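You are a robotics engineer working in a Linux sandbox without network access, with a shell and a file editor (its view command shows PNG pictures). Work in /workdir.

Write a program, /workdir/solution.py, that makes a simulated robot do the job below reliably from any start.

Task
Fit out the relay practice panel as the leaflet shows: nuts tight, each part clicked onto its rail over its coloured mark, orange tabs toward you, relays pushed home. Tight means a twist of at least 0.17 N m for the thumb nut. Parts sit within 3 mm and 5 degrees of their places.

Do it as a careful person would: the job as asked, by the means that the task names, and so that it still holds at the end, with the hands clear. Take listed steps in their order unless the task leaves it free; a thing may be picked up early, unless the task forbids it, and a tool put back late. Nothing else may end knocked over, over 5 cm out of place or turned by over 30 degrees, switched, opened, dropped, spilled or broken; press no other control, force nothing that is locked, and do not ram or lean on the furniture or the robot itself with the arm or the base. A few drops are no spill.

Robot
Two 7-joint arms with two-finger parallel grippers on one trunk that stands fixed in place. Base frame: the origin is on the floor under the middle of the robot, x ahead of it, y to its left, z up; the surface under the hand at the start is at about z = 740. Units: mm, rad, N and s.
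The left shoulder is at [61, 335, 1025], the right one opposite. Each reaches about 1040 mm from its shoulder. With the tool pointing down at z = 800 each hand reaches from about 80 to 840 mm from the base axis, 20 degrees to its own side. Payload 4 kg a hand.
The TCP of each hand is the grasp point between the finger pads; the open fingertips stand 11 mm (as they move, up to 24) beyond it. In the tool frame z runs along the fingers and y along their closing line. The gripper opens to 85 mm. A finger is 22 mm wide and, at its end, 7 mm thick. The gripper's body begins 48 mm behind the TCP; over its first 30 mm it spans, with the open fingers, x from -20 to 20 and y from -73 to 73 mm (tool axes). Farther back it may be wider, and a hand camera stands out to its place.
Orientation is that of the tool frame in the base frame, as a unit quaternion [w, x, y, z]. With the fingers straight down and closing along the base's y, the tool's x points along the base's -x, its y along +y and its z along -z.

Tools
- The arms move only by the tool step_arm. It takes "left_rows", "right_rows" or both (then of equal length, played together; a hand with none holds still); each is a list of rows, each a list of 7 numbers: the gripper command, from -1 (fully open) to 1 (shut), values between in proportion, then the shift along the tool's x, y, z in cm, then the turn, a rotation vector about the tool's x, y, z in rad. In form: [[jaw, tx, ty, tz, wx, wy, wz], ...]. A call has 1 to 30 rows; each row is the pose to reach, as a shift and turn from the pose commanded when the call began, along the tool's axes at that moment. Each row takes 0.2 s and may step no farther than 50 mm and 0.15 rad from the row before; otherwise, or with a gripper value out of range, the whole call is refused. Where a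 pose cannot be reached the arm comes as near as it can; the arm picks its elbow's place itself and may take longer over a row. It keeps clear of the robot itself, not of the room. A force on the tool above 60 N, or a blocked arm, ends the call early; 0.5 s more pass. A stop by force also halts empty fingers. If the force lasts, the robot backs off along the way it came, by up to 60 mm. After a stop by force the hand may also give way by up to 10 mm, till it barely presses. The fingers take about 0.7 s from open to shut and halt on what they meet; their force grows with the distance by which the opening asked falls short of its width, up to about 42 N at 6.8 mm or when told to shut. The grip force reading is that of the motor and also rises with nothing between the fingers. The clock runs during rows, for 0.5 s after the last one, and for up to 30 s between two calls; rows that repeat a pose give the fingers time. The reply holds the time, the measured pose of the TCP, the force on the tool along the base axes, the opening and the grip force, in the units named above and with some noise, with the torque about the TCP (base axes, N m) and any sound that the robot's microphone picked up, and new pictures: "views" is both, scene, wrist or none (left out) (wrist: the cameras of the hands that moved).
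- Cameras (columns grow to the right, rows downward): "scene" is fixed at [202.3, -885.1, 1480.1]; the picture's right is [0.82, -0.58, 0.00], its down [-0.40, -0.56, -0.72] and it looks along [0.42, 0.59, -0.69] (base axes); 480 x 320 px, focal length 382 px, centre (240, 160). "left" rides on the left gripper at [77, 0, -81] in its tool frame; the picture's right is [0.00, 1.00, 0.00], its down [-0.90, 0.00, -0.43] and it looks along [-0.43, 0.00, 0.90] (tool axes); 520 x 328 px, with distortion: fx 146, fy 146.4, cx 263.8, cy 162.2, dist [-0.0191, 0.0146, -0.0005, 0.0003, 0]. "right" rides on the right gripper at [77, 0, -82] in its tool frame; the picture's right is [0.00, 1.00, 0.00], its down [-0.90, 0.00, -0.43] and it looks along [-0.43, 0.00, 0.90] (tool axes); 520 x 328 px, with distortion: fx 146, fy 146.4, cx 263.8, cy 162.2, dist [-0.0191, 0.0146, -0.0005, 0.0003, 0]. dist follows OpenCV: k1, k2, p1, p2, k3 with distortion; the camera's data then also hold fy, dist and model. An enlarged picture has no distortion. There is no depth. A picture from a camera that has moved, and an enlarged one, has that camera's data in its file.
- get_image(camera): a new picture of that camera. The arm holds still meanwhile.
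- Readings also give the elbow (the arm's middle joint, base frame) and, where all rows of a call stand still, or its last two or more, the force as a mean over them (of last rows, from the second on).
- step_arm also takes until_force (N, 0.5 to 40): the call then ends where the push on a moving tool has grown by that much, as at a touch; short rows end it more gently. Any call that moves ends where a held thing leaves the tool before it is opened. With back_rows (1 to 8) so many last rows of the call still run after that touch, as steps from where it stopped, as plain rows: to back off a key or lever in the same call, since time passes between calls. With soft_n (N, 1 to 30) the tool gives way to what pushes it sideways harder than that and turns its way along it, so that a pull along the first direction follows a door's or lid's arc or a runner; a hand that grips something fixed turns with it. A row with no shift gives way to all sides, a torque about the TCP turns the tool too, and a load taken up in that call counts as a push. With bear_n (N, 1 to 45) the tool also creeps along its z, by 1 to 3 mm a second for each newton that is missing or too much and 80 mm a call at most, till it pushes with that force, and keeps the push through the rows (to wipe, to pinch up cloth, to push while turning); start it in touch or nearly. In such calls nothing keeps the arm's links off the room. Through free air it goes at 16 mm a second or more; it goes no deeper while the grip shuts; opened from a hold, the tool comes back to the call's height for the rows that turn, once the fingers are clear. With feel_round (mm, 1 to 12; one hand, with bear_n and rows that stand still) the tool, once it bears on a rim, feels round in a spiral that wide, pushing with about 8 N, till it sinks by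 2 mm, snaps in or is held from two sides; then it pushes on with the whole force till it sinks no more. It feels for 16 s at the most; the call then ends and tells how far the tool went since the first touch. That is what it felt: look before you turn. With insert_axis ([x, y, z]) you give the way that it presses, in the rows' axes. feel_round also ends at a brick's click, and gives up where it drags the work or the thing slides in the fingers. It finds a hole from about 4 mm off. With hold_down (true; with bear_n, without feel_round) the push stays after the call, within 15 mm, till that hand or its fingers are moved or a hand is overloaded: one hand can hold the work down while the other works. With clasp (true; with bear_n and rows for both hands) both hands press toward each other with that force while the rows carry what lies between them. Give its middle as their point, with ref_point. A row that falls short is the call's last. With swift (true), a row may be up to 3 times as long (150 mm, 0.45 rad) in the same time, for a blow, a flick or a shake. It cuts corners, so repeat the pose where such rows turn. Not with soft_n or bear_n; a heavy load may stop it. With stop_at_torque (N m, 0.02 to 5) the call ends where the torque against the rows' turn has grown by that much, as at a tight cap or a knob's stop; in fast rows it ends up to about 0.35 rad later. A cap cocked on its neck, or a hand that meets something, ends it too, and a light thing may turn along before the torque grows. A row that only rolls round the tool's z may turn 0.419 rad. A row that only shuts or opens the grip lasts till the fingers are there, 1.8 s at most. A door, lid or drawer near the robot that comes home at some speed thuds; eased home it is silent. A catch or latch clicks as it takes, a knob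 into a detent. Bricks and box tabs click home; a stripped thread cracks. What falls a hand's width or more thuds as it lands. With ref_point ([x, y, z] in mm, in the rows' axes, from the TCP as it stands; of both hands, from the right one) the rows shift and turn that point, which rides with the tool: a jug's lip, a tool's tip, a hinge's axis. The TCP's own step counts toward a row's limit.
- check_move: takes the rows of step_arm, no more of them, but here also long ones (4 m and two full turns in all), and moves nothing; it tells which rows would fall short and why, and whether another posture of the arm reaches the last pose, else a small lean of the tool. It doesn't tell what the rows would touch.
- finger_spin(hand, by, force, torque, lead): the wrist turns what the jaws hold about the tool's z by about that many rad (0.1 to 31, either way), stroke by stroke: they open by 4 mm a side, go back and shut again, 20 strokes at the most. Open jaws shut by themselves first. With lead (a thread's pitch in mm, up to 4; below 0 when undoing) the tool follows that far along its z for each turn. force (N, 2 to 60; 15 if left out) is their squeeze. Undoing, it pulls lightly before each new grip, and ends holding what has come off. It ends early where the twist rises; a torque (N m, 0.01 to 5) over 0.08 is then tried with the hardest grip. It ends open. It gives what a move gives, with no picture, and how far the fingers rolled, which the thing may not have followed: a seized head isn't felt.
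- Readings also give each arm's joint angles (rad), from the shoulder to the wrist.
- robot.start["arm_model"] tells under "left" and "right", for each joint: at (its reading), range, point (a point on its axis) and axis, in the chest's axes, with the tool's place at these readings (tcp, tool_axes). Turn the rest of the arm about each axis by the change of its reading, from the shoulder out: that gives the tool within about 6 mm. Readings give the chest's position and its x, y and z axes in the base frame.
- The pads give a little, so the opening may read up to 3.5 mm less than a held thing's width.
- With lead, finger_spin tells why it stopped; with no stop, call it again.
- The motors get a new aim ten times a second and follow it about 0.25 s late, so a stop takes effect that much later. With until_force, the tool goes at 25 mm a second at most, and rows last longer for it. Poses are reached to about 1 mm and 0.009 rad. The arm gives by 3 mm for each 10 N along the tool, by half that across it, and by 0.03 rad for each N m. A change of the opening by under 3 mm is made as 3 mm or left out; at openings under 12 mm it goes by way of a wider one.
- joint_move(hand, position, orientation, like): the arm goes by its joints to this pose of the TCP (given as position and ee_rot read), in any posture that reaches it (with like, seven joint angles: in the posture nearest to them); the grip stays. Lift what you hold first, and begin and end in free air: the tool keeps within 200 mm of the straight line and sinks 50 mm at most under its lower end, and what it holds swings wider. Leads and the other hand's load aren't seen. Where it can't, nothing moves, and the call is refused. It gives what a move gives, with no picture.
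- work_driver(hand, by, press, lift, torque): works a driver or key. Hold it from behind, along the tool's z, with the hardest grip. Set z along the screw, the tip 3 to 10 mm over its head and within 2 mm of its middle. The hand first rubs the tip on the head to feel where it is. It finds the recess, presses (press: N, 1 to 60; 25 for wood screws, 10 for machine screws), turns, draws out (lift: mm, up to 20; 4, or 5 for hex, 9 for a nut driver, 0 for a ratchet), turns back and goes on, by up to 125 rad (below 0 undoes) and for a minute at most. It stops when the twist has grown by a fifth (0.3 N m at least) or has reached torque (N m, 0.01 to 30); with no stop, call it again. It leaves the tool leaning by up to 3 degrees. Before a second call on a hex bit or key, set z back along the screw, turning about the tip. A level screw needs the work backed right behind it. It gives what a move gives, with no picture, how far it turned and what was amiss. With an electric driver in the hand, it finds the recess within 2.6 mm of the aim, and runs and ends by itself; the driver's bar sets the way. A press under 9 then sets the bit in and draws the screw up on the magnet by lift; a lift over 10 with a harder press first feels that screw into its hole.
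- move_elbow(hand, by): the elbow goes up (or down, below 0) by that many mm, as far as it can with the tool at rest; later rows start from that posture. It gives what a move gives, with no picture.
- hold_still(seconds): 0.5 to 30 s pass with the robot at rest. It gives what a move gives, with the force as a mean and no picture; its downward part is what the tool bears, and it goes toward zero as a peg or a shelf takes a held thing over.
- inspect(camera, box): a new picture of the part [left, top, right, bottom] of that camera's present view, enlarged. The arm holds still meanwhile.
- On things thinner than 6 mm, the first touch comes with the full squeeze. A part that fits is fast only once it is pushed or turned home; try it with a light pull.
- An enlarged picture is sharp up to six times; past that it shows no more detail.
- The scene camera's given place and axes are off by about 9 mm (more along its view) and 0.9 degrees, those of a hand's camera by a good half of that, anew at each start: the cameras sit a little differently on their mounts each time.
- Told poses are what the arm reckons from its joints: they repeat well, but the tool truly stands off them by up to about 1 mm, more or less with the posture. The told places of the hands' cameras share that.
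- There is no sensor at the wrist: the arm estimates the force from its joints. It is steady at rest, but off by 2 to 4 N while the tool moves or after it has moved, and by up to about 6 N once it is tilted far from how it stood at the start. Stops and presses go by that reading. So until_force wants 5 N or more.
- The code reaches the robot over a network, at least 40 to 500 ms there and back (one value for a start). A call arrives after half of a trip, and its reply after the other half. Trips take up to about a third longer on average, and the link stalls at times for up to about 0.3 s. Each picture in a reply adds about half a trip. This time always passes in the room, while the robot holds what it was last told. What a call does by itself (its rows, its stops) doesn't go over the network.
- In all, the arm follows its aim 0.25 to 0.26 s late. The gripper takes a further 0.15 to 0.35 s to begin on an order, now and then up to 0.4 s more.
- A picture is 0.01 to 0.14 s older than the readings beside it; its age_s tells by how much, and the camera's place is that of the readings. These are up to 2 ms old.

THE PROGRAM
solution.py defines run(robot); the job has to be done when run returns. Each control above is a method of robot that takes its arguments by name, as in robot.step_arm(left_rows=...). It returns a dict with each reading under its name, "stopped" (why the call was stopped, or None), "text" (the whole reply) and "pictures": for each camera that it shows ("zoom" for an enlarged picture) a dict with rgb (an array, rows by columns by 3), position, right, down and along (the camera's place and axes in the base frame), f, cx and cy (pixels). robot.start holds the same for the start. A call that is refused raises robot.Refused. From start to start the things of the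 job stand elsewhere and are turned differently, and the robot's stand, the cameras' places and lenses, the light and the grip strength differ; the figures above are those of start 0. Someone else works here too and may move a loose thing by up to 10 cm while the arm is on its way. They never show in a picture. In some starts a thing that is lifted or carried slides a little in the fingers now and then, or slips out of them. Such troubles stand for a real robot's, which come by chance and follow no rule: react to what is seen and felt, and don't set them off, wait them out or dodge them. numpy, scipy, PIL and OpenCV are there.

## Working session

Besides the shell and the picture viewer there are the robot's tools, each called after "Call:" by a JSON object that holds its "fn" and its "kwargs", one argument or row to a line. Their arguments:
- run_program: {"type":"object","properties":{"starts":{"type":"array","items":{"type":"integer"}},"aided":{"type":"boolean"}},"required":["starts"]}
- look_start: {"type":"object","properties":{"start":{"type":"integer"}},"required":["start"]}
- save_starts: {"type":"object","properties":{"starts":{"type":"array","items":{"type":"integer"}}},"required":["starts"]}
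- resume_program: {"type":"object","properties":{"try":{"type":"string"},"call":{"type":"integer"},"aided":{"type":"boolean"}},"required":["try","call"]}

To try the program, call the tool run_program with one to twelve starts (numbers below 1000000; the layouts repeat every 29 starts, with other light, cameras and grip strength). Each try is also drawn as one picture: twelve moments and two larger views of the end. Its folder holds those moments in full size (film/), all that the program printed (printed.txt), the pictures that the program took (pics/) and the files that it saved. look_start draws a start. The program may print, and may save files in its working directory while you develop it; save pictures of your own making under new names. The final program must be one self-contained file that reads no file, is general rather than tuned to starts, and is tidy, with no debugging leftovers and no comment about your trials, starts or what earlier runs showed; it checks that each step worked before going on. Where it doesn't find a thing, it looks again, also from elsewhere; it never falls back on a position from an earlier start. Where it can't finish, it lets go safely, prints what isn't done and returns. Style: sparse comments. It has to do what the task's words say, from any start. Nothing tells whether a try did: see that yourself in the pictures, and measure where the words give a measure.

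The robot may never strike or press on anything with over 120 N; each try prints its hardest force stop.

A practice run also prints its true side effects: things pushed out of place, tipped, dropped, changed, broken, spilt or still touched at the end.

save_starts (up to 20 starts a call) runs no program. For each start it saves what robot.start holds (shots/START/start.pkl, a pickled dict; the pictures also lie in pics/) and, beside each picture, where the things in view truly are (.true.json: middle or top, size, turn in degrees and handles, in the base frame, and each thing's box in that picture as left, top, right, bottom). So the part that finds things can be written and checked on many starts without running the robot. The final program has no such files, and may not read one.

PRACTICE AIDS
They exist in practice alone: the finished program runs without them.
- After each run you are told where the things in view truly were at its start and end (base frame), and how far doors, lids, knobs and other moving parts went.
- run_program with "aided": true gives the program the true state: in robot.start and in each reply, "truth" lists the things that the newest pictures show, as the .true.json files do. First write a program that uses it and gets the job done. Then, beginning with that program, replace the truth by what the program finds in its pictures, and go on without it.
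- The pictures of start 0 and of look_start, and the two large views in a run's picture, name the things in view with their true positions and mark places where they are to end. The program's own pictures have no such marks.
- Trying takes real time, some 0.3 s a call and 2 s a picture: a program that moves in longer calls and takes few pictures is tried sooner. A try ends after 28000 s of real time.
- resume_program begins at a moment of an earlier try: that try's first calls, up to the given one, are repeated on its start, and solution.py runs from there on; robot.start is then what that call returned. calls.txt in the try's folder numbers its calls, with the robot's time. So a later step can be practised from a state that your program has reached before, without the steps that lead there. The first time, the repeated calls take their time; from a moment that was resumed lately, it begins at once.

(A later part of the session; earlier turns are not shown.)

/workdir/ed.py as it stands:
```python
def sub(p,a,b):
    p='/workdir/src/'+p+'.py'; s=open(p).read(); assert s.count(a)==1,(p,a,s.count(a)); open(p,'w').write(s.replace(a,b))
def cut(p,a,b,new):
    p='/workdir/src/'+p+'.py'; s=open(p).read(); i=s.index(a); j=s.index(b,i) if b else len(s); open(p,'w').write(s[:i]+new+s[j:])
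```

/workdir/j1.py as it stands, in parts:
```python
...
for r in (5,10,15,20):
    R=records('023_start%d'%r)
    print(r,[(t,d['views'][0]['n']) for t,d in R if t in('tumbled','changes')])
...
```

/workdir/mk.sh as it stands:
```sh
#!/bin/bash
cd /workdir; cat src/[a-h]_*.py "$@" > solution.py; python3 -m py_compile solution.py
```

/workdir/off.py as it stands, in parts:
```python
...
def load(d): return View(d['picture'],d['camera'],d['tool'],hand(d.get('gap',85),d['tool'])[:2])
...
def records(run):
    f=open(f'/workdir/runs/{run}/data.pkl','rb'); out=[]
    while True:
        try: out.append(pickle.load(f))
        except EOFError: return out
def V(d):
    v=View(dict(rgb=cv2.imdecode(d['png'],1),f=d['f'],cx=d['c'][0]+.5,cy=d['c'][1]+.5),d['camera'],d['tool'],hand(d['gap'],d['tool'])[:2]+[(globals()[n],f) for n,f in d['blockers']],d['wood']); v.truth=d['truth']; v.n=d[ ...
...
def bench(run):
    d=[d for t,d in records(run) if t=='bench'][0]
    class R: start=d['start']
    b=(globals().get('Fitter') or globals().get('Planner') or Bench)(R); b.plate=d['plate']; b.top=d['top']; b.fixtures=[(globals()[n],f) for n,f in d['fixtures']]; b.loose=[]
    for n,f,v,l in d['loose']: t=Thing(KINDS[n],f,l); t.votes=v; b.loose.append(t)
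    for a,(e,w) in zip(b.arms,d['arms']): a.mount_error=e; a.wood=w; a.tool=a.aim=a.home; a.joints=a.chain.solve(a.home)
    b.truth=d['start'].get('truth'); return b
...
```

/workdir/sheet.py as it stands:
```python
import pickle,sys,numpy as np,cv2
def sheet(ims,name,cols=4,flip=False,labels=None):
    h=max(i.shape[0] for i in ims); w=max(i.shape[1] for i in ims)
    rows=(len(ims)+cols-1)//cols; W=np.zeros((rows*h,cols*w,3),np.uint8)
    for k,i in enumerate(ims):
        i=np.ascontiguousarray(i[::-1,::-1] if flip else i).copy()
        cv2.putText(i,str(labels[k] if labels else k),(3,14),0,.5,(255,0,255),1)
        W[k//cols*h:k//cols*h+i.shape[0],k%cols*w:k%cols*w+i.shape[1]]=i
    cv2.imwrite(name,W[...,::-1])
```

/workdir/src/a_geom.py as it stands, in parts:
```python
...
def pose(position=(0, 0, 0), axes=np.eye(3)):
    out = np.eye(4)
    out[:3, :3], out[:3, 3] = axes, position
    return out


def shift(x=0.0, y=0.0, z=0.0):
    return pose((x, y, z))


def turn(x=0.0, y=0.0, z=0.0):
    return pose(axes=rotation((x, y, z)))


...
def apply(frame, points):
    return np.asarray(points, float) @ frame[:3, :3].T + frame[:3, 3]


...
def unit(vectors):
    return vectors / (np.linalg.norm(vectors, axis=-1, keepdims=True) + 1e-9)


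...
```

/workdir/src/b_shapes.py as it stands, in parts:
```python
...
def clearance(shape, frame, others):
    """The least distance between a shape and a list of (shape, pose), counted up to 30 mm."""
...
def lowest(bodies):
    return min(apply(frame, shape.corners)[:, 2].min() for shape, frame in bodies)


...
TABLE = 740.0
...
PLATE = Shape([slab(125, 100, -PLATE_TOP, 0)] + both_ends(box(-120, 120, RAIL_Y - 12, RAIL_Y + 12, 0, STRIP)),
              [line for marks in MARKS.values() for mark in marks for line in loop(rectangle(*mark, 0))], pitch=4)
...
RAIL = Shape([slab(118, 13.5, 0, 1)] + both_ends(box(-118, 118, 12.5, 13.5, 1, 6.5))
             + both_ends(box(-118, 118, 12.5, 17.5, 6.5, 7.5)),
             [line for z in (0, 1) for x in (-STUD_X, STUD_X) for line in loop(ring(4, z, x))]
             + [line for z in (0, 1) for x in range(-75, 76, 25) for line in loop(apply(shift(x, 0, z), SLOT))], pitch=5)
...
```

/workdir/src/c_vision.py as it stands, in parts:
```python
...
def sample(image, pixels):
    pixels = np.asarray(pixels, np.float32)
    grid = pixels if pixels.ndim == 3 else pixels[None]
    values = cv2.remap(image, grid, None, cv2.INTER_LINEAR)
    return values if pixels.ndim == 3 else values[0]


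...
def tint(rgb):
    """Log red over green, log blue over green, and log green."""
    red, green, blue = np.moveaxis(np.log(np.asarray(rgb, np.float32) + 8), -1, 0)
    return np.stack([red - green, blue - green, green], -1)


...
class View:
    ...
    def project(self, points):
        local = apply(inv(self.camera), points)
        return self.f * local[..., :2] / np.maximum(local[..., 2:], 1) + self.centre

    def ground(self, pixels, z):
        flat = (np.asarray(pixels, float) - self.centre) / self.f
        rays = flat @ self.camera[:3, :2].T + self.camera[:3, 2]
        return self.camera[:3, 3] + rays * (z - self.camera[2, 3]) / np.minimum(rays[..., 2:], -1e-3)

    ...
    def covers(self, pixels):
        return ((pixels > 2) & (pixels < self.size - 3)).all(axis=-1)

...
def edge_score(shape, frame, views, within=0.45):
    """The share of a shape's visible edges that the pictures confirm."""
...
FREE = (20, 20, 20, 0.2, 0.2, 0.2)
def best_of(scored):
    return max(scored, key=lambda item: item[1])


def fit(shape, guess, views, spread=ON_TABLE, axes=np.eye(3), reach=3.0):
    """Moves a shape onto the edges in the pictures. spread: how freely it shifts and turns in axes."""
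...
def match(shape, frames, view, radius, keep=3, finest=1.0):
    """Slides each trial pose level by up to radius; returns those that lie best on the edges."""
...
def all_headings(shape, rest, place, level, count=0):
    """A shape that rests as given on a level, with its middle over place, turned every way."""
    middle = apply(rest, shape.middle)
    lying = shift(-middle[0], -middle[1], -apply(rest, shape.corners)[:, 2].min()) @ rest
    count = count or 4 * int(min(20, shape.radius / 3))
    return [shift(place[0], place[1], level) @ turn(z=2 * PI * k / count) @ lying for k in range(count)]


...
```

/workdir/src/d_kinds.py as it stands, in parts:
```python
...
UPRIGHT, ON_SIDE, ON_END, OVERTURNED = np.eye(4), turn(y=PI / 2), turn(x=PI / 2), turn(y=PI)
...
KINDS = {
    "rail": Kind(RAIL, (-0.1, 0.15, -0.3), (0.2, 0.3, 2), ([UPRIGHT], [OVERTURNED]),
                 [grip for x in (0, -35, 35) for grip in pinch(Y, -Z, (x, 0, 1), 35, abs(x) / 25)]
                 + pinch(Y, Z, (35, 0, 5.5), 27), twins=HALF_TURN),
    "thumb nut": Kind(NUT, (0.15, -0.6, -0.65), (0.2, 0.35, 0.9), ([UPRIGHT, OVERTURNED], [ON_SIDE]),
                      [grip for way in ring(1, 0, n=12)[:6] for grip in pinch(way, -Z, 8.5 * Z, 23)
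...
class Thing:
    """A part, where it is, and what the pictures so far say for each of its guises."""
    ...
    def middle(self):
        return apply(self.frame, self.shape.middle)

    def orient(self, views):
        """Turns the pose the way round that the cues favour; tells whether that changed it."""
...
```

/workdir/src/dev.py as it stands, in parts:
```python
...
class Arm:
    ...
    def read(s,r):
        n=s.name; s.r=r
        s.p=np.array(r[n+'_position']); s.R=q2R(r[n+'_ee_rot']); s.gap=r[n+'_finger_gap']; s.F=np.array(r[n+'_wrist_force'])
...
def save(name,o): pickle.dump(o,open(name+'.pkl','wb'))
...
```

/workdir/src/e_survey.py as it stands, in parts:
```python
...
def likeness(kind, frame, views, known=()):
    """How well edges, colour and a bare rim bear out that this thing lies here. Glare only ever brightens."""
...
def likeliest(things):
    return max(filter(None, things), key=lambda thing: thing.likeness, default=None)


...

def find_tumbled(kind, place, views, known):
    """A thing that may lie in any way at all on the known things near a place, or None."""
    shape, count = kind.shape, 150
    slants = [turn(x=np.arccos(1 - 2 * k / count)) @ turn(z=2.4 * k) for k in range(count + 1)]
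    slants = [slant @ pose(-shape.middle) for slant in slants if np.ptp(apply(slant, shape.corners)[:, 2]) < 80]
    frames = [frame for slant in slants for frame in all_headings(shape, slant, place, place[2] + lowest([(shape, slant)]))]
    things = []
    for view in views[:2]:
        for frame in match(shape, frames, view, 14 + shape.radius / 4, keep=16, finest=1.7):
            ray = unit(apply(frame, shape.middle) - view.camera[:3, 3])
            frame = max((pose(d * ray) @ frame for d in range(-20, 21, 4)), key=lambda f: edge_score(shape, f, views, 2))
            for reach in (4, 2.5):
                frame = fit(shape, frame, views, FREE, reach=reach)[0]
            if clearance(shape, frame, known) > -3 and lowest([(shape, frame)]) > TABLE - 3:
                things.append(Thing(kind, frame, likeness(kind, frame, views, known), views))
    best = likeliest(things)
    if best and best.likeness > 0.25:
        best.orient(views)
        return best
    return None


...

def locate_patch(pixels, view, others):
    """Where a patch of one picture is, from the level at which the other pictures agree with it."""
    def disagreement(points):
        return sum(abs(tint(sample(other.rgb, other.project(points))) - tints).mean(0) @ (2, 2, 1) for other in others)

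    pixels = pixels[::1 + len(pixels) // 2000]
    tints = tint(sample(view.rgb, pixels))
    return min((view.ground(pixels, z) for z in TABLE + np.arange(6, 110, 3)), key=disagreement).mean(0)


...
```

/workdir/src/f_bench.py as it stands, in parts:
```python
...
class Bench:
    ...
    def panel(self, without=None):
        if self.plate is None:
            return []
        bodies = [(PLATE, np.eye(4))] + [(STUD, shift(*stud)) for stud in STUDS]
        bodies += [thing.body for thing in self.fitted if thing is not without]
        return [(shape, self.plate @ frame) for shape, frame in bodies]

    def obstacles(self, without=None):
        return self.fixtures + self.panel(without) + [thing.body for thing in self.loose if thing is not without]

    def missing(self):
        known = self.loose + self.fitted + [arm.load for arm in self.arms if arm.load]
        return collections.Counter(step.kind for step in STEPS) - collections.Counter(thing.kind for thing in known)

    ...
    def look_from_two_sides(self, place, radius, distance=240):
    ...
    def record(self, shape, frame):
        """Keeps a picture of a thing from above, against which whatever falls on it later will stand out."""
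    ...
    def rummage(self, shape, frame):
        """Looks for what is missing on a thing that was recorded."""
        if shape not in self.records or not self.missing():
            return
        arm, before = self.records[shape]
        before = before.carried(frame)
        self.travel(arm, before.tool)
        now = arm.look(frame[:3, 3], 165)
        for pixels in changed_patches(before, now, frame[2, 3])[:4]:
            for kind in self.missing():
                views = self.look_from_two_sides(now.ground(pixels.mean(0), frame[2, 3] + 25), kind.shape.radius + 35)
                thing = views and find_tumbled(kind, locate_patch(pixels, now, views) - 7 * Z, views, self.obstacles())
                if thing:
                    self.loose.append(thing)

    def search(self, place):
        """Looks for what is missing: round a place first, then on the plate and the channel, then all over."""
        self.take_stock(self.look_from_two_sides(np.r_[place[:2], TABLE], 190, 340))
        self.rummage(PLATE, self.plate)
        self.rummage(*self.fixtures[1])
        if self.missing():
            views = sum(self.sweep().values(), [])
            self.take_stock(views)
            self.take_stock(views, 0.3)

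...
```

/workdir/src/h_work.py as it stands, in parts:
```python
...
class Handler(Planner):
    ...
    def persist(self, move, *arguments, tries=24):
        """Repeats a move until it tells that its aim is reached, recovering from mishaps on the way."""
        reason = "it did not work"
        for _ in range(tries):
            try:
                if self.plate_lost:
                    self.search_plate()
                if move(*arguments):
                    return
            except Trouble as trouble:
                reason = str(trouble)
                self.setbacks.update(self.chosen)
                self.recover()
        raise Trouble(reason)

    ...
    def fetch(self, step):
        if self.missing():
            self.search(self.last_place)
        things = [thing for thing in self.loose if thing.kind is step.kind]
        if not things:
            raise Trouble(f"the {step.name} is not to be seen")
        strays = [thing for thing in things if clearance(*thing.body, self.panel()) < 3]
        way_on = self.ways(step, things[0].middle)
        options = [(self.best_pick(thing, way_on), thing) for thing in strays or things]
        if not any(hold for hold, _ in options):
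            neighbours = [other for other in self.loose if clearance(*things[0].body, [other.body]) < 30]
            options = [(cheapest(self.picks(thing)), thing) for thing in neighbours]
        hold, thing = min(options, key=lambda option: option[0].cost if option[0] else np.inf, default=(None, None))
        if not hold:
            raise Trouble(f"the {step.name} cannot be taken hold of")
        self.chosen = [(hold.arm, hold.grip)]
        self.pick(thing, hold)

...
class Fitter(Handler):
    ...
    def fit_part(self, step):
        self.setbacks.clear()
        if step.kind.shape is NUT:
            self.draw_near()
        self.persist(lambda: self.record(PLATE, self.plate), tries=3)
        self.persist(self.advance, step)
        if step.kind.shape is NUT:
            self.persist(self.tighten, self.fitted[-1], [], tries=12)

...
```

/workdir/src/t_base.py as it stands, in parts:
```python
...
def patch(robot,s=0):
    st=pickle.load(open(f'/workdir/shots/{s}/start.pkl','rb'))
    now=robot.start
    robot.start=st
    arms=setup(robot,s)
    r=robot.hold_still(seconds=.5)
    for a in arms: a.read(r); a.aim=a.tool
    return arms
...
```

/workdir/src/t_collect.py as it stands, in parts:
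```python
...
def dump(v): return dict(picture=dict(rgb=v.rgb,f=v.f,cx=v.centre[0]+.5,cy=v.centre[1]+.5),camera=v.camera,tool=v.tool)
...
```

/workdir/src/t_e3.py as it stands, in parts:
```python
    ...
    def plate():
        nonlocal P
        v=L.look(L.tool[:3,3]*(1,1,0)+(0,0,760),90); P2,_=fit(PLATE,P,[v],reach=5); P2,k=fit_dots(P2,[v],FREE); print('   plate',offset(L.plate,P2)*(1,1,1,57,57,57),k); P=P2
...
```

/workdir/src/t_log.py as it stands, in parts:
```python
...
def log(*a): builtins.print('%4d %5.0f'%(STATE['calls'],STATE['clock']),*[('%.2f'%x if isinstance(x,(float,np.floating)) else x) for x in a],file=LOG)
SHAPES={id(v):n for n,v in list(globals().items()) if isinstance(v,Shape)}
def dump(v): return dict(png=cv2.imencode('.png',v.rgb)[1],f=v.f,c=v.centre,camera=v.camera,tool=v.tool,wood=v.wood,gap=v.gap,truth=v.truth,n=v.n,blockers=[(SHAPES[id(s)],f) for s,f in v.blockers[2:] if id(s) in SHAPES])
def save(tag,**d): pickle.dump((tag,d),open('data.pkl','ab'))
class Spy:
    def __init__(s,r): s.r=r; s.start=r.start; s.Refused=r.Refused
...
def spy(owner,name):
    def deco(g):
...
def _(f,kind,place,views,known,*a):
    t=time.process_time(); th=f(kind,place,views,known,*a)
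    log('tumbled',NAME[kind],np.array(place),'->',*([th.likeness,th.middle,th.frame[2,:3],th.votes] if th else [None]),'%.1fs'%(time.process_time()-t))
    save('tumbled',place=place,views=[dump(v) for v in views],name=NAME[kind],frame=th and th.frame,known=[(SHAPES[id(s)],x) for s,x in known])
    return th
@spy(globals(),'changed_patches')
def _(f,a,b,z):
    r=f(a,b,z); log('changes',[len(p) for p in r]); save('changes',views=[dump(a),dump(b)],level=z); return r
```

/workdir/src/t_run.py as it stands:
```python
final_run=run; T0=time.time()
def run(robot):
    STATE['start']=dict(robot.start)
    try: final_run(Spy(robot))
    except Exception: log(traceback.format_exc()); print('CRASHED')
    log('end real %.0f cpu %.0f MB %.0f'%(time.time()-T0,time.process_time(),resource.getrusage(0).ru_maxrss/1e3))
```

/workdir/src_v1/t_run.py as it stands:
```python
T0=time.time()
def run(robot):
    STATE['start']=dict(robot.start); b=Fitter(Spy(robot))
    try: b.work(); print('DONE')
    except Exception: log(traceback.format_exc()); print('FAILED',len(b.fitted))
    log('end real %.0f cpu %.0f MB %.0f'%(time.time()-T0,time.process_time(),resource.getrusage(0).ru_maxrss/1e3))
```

View /workdir/runs/023_start6/film.png

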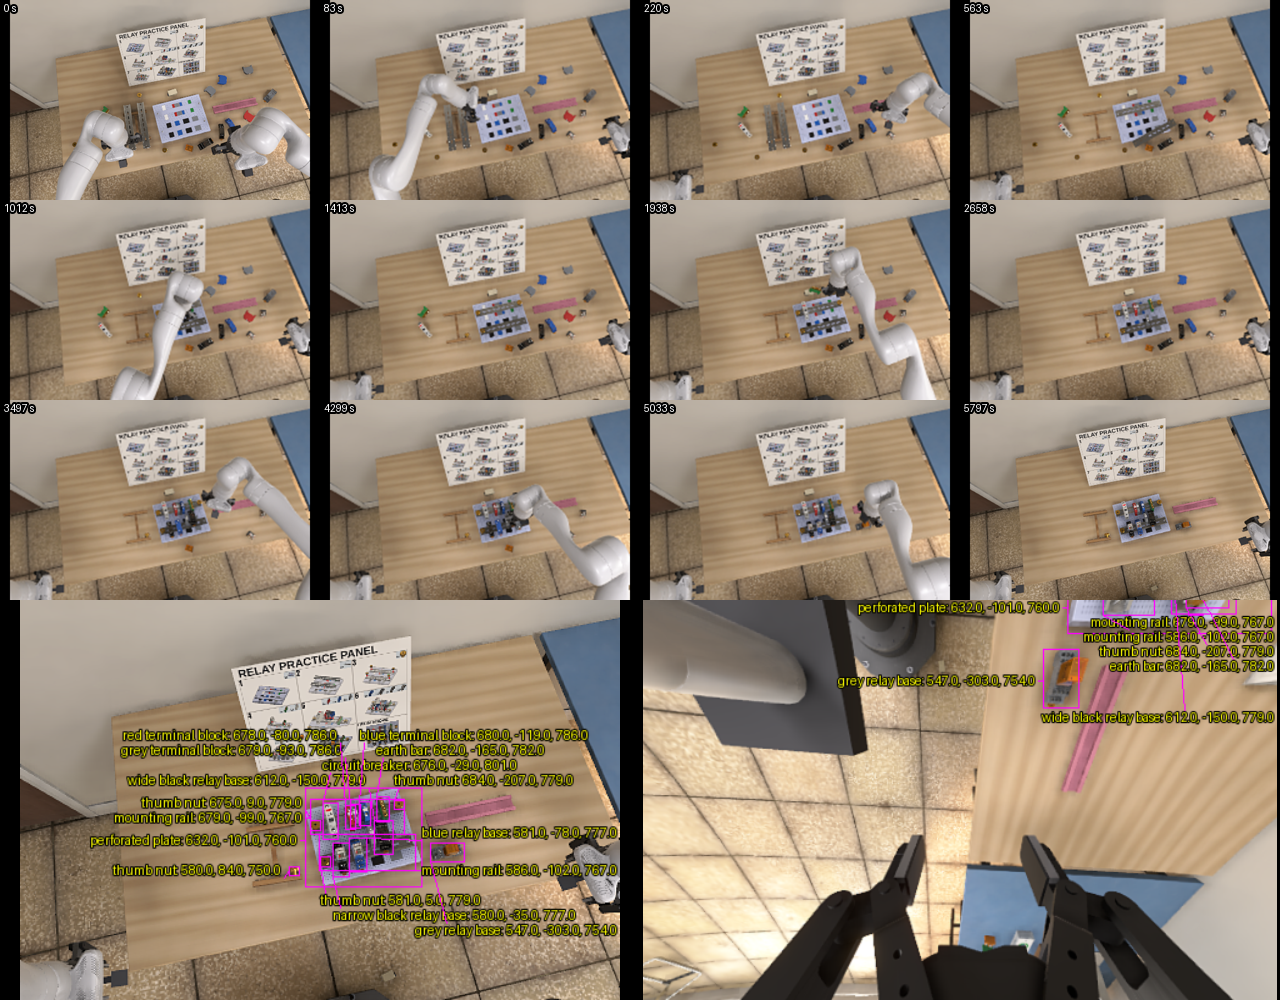

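```bash
cd /workdir; export OMP_NUM_THREADS=1; python3 - <<'E'
from ed import *
cut('e_survey','def find_tumbled(','def locate_patch(','''def fallen_rails(place, views):
    """Poses for a rail that lies about level, either way up. Its slots repeat, so it is also slid along."""
    steps = [shift(x=x) for x in range(-30, 31, 5)] + [shift(0, y, z) for y in (-4, 0, 4) for z in (-6, 0, 6)]
    for rest in (UPRIGHT, OVERTURNED):
        trials = [frame for level in TABLE + np.arange(4, 45, 8) for view in views[:2]
                  for frame in match(RAIL, all_headings(RAIL, rest, place, level, 120), view, 70, keep=2)]
        trials.sort(key=lambda frame: -edge_score(RAIL, frame, views, 2))
        frame, score = best_of(fit(RAIL, trial, views, (20, 20, 20, 0.05, 0.05, 0.05), reach=4) for trial in trials[:8])
        for _ in range(2):
            frame, score = best_of(fit(RAIL, frame @ step, views, FREE, reach=2.5) for step in steps)
        if score > 0.5:
            yield frame


def fallen_parts(shape, place, views, count=150):
    """Poses for a small part that may lie in any way at all."""
    slants = [turn(x=np.arccos(1 - 2 * k / count)) @ turn(z=2.4 * k) for k in range(count + 1)]
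    slants = [slant @ pose(-shape.middle) for slant in slants if np.ptp(apply(slant, shape.corners)[:, 2]) < 80]
    frames = [frame for slant in slants for frame in all_headings(shape, slant, place, place[2] + lowest([(shape, slant)]))]
    for view in views[:2]:
        for frame in match(shape, frames, view, 14 + shape.radius / 4, keep=16, finest=1.7):
            ray = unit(apply(frame, shape.middle) - view.camera[:3, 3])
            frame = max((pose(d * ray) @ frame for d in range(-20, 21, 4)), key=lambda f: edge_score(shape, f, views, 2))
            for reach in (4, 2.5):
                frame = fit(shape, frame, views, FREE, reach=reach)[0]
            yield frame


def find_tumbled(kind, place, views, known, patch=None):
    """A thing that has fallen on the known things near a place, or None. patch: its pixels in the last picture."""
    shape, things = kind.shape, []
    for frame in fallen_rails(place, views) if shape is RAIL else fallen_parts(shape, place, views):
        if clearance(shape, frame, known) > -5 and lowest([(shape, frame)]) > TABLE - 3:
            if patch is None:
                merit = likeness(kind, frame, views, known)
            else:
                outline = views[-1].outline(shape, frame)
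                merit = edge_score(shape, frame, views) * outline[patch[:, 1], patch[:, 0]].sum() / (outline.sum() + 1)
            things.append(Thing(kind, frame, merit, views))
    best = likeliest(things)
    if best and best.likeness > 0.25:
        best.orient(views)
        return best
    return None


def changed_patches(before, now, shape, frame):
    """The pixels of each patch on a thing that differs between two pictures from one place, the most striking first."""
    pixels = np.dstack(np.indices(now.rgb.shape[:2])[::-1])
    earlier = before.project(now.ground(pixels, frame[2, 3]))
    old, new = (cv2.GaussianBlur(tint(rgb), (0, 0), 1) for rgb in (sample(before.rgb, earlier), now.rgb))
    old += np.median(new - old, axis=(0, 1))
    beyond = new - np.clip(new, cv2.erode(old, None), cv2.dilate(old, None))
    change = np.linalg.norm(beyond * (2, 2, 1), axis=2) * cv2.erode(np.uint8(before.covers(earlier)), np.ones((7, 7)))
    within = now.outline(shape, frame) | now.outline(shape, shift(z=25) @ frame)
    changed = cv2.GaussianBlur(np.minimum(change, 0.25), (0, 0), 2.5) > 0.08
    labels, count = ndimage.label(changed & (cv2.dilate(within, np.ones((41, 41))) > 0))
    patches = [patch for patch in (labels == k + 1 for k in range(count)) if within[patch].sum() > 120]
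    return [pixels[patch] for patch in sorted(patches, key=lambda patch: -(change * within)[patch].sum())]


''')
cut('f_bench','        for pixels in changed_patches(','    def search(self','''        for patch in changed_patches(before, now, shape, frame)[:3]:
            for kind in self.missing():
                views = self.look_from_two_sides(now.ground(patch.mean(0), frame[2, 3] + 25), kind.shape.radius + 35)
                place = locate_patch(patch, now, views) - 7 * Z
                if views and (thing := find_tumbled(kind, place, views + [now], self.obstacles(), patch)):
                    self.loose.append(thing)

''')
sub('h_work','''        strays = [thing for thing in things if clearance(*thing.body, self.panel()) < 3]
''','''        strays = [thing for thing in things if clearance(*thing.body, self.panel()) < 8 and thing.middle[2] > self.plate[2, 3]]
''')
sub('h_work','''        self.persist(lambda: self.record(PLATE, self.plate), tries=3)
''','''        if not self.missing():
            self.persist(self.record, PLATE, self.plate, tries=3)
''')
sub('t_log','''def save(tag,**d): pickle.dump((tag,d),open('data.pkl','ab'))''','''def save(tag,**d):
    b=pickle.dumps((tag,d)); STATE['bytes']=STATE.get('bytes',0)+len(b); open('data%02d.pkl'%(STATE['bytes']//25e6),'ab').write(b)''')
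sub('t_log',"known=[(SHAPES[id(s)],x) for s,x in known])","known=[(SHAPES[id(s)],x) for s,x in known],patch=a[0] if a else None)")
cut('t_log',"@spy(globals(),'changed_patches')",None,'''@spy(globals(),'changed_patches')
def _(f,a,b,s,z):
    r=f(a,b,s,z); log('changes',[len(p) for p in r]); save('changes',views=[dump(a),dump(b)],shape=SHAPES[id(s)],frame=z); return r
''')
s=open('off.py').read()
s=s.replace('''    f=open(f'/workdir/runs/{run}/data.pkl','rb'); out=[]
    while True:
        try: out.append(pickle.load(f))
        except EOFError: return out
''','''    out=[]
    for n in sorted(glob.glob(f'/workdir/runs/{run}/data*.pkl')):
        f=open(n,'rb')
        while True:
            try: out.append(pickle.load(f))
            except EOFError: break
    return out
''')
open('off.py','w').write(s)
E
cat > j2.py <<'E'
from off import *
for r in (5,10,15,20):
    R=records('023_start%d'%r); b=bench('023_start%d'%r)
    for t,d in R:
        if t=='changes':
            a,now=[V(x) for x in d['views']]; P=changed_patches(a,now,PLATE,b.plate) if abs(d['level']-760)<3 else None
        if t=='tumbled' and d['name']=='rail' and 'P' in dir() and P:
            vs=[V(x) for x in d['views']]; known=[(globals()[n],f) for n,f in d['known']]; t0=time.time()
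            th=find_tumbled(KINDS['rail'],d['place'],vs+[now],known,P[0])
            print(r,[len(p) for p in P],th and (th.middle,round(th.likeness,2)),round(time.time()-t0))
    P=None
E
python3 j2.py
```

```text
5 [12572] (array([449.16,   7.04, 766.14]), np.float64(0.73)) 6
5 [12719] (array([449.11,   7.03, 764.72]), np.float64(0.72)) 6
10 [10567, 3554] (array([544.24,  82.26, 763.46]), np.float64(0.66)) 6
10 [10631] (array([544.35,  82.05, 763.45]), np.float64(0.68)) 7
10 [10631] None 6
10 [10599, 1140, 3402] (array([544.14,  82.05, 763.45]), np.float64(0.69)) 6
15 [11067] (array([619.78,  65.75, 763.83]), np.float64(0.63)) 6
20 [13193, 212] (array([606.21,  -4.54, 766.32]), np.float64(0.66)) 6
20 [12981, 138] (array([606.37,  -4.37, 766.96]), np.float64(0.63)) 6
20 [30305, 496] (array([606.64,  -4.63, 766.43]), np.float64(0.74)) 6
20 [12534, 3453, 2543, 720, 157, 125] (array([591.18,  -6.07, 766.12]), np.float64(0.68)) 6
```

```bash
cd /workdir; export OMP_NUM_THREADS=1; python3 - <<'E'
from ed import *
sub('h_work','''            except Trouble as trouble:
                reason = str(trouble)
                self.setbacks''','''            except (Trouble, ValueError) as trouble:
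                reason = str(trouble)
                self.setbacks''')
E
cat >> src/t_log.py <<'E'
@spy(Fitter,'recover')
def _(f,b):
    import sys
    e=sys.exc_info()[1]
    if e is not None and not isinstance(e,Trouble): log('TROUBLE Traceback',traceback.format_exc())
    return f(b)
E
./mk.sh src/t_log.py src/t_run.py; python3 dry.py runs/023_start20 runs/021_start13 2>&1 | cut -c1-400; free -m; df -h /workdir | tail -1; du -sh runs
```

```text
start20 57s 3822 rows ra:l1 ra:r4 [slide 9/9 room 20] thnu:l12 ASIDE thnu:r2 thnu:l12 ASIDE thnu:r2 thnu:l2 thnu:l9 cibr:l5 eaba:l3 rebl:r6 grbl:r4 grbl:r5 blbl:r5 nablba:l4 blba:r9 wiblba:r6 grba:r3 clre:r6 clre:r15 amre:r5 ti:r5 [slide 42/42 room 6]
Traceback (most recent call last):
  File "/workdir/dry.py", line 50, in <module>
    b=bench(os.path.basename(r)); OUT.clear(); t0=time.time(); S['rows']=0; S['front']=MAP[b.top][:,0].min()
  File "<string>", line 49, in bench
IndexError: list index out of range
               total        used        free      shared  buff/cache   available
Mem:            3987         360        3393          13         453        3626
Swap:              0           0           0
/dev/vda        252G  2.6G   79G   4% /
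1.1G	runs
```

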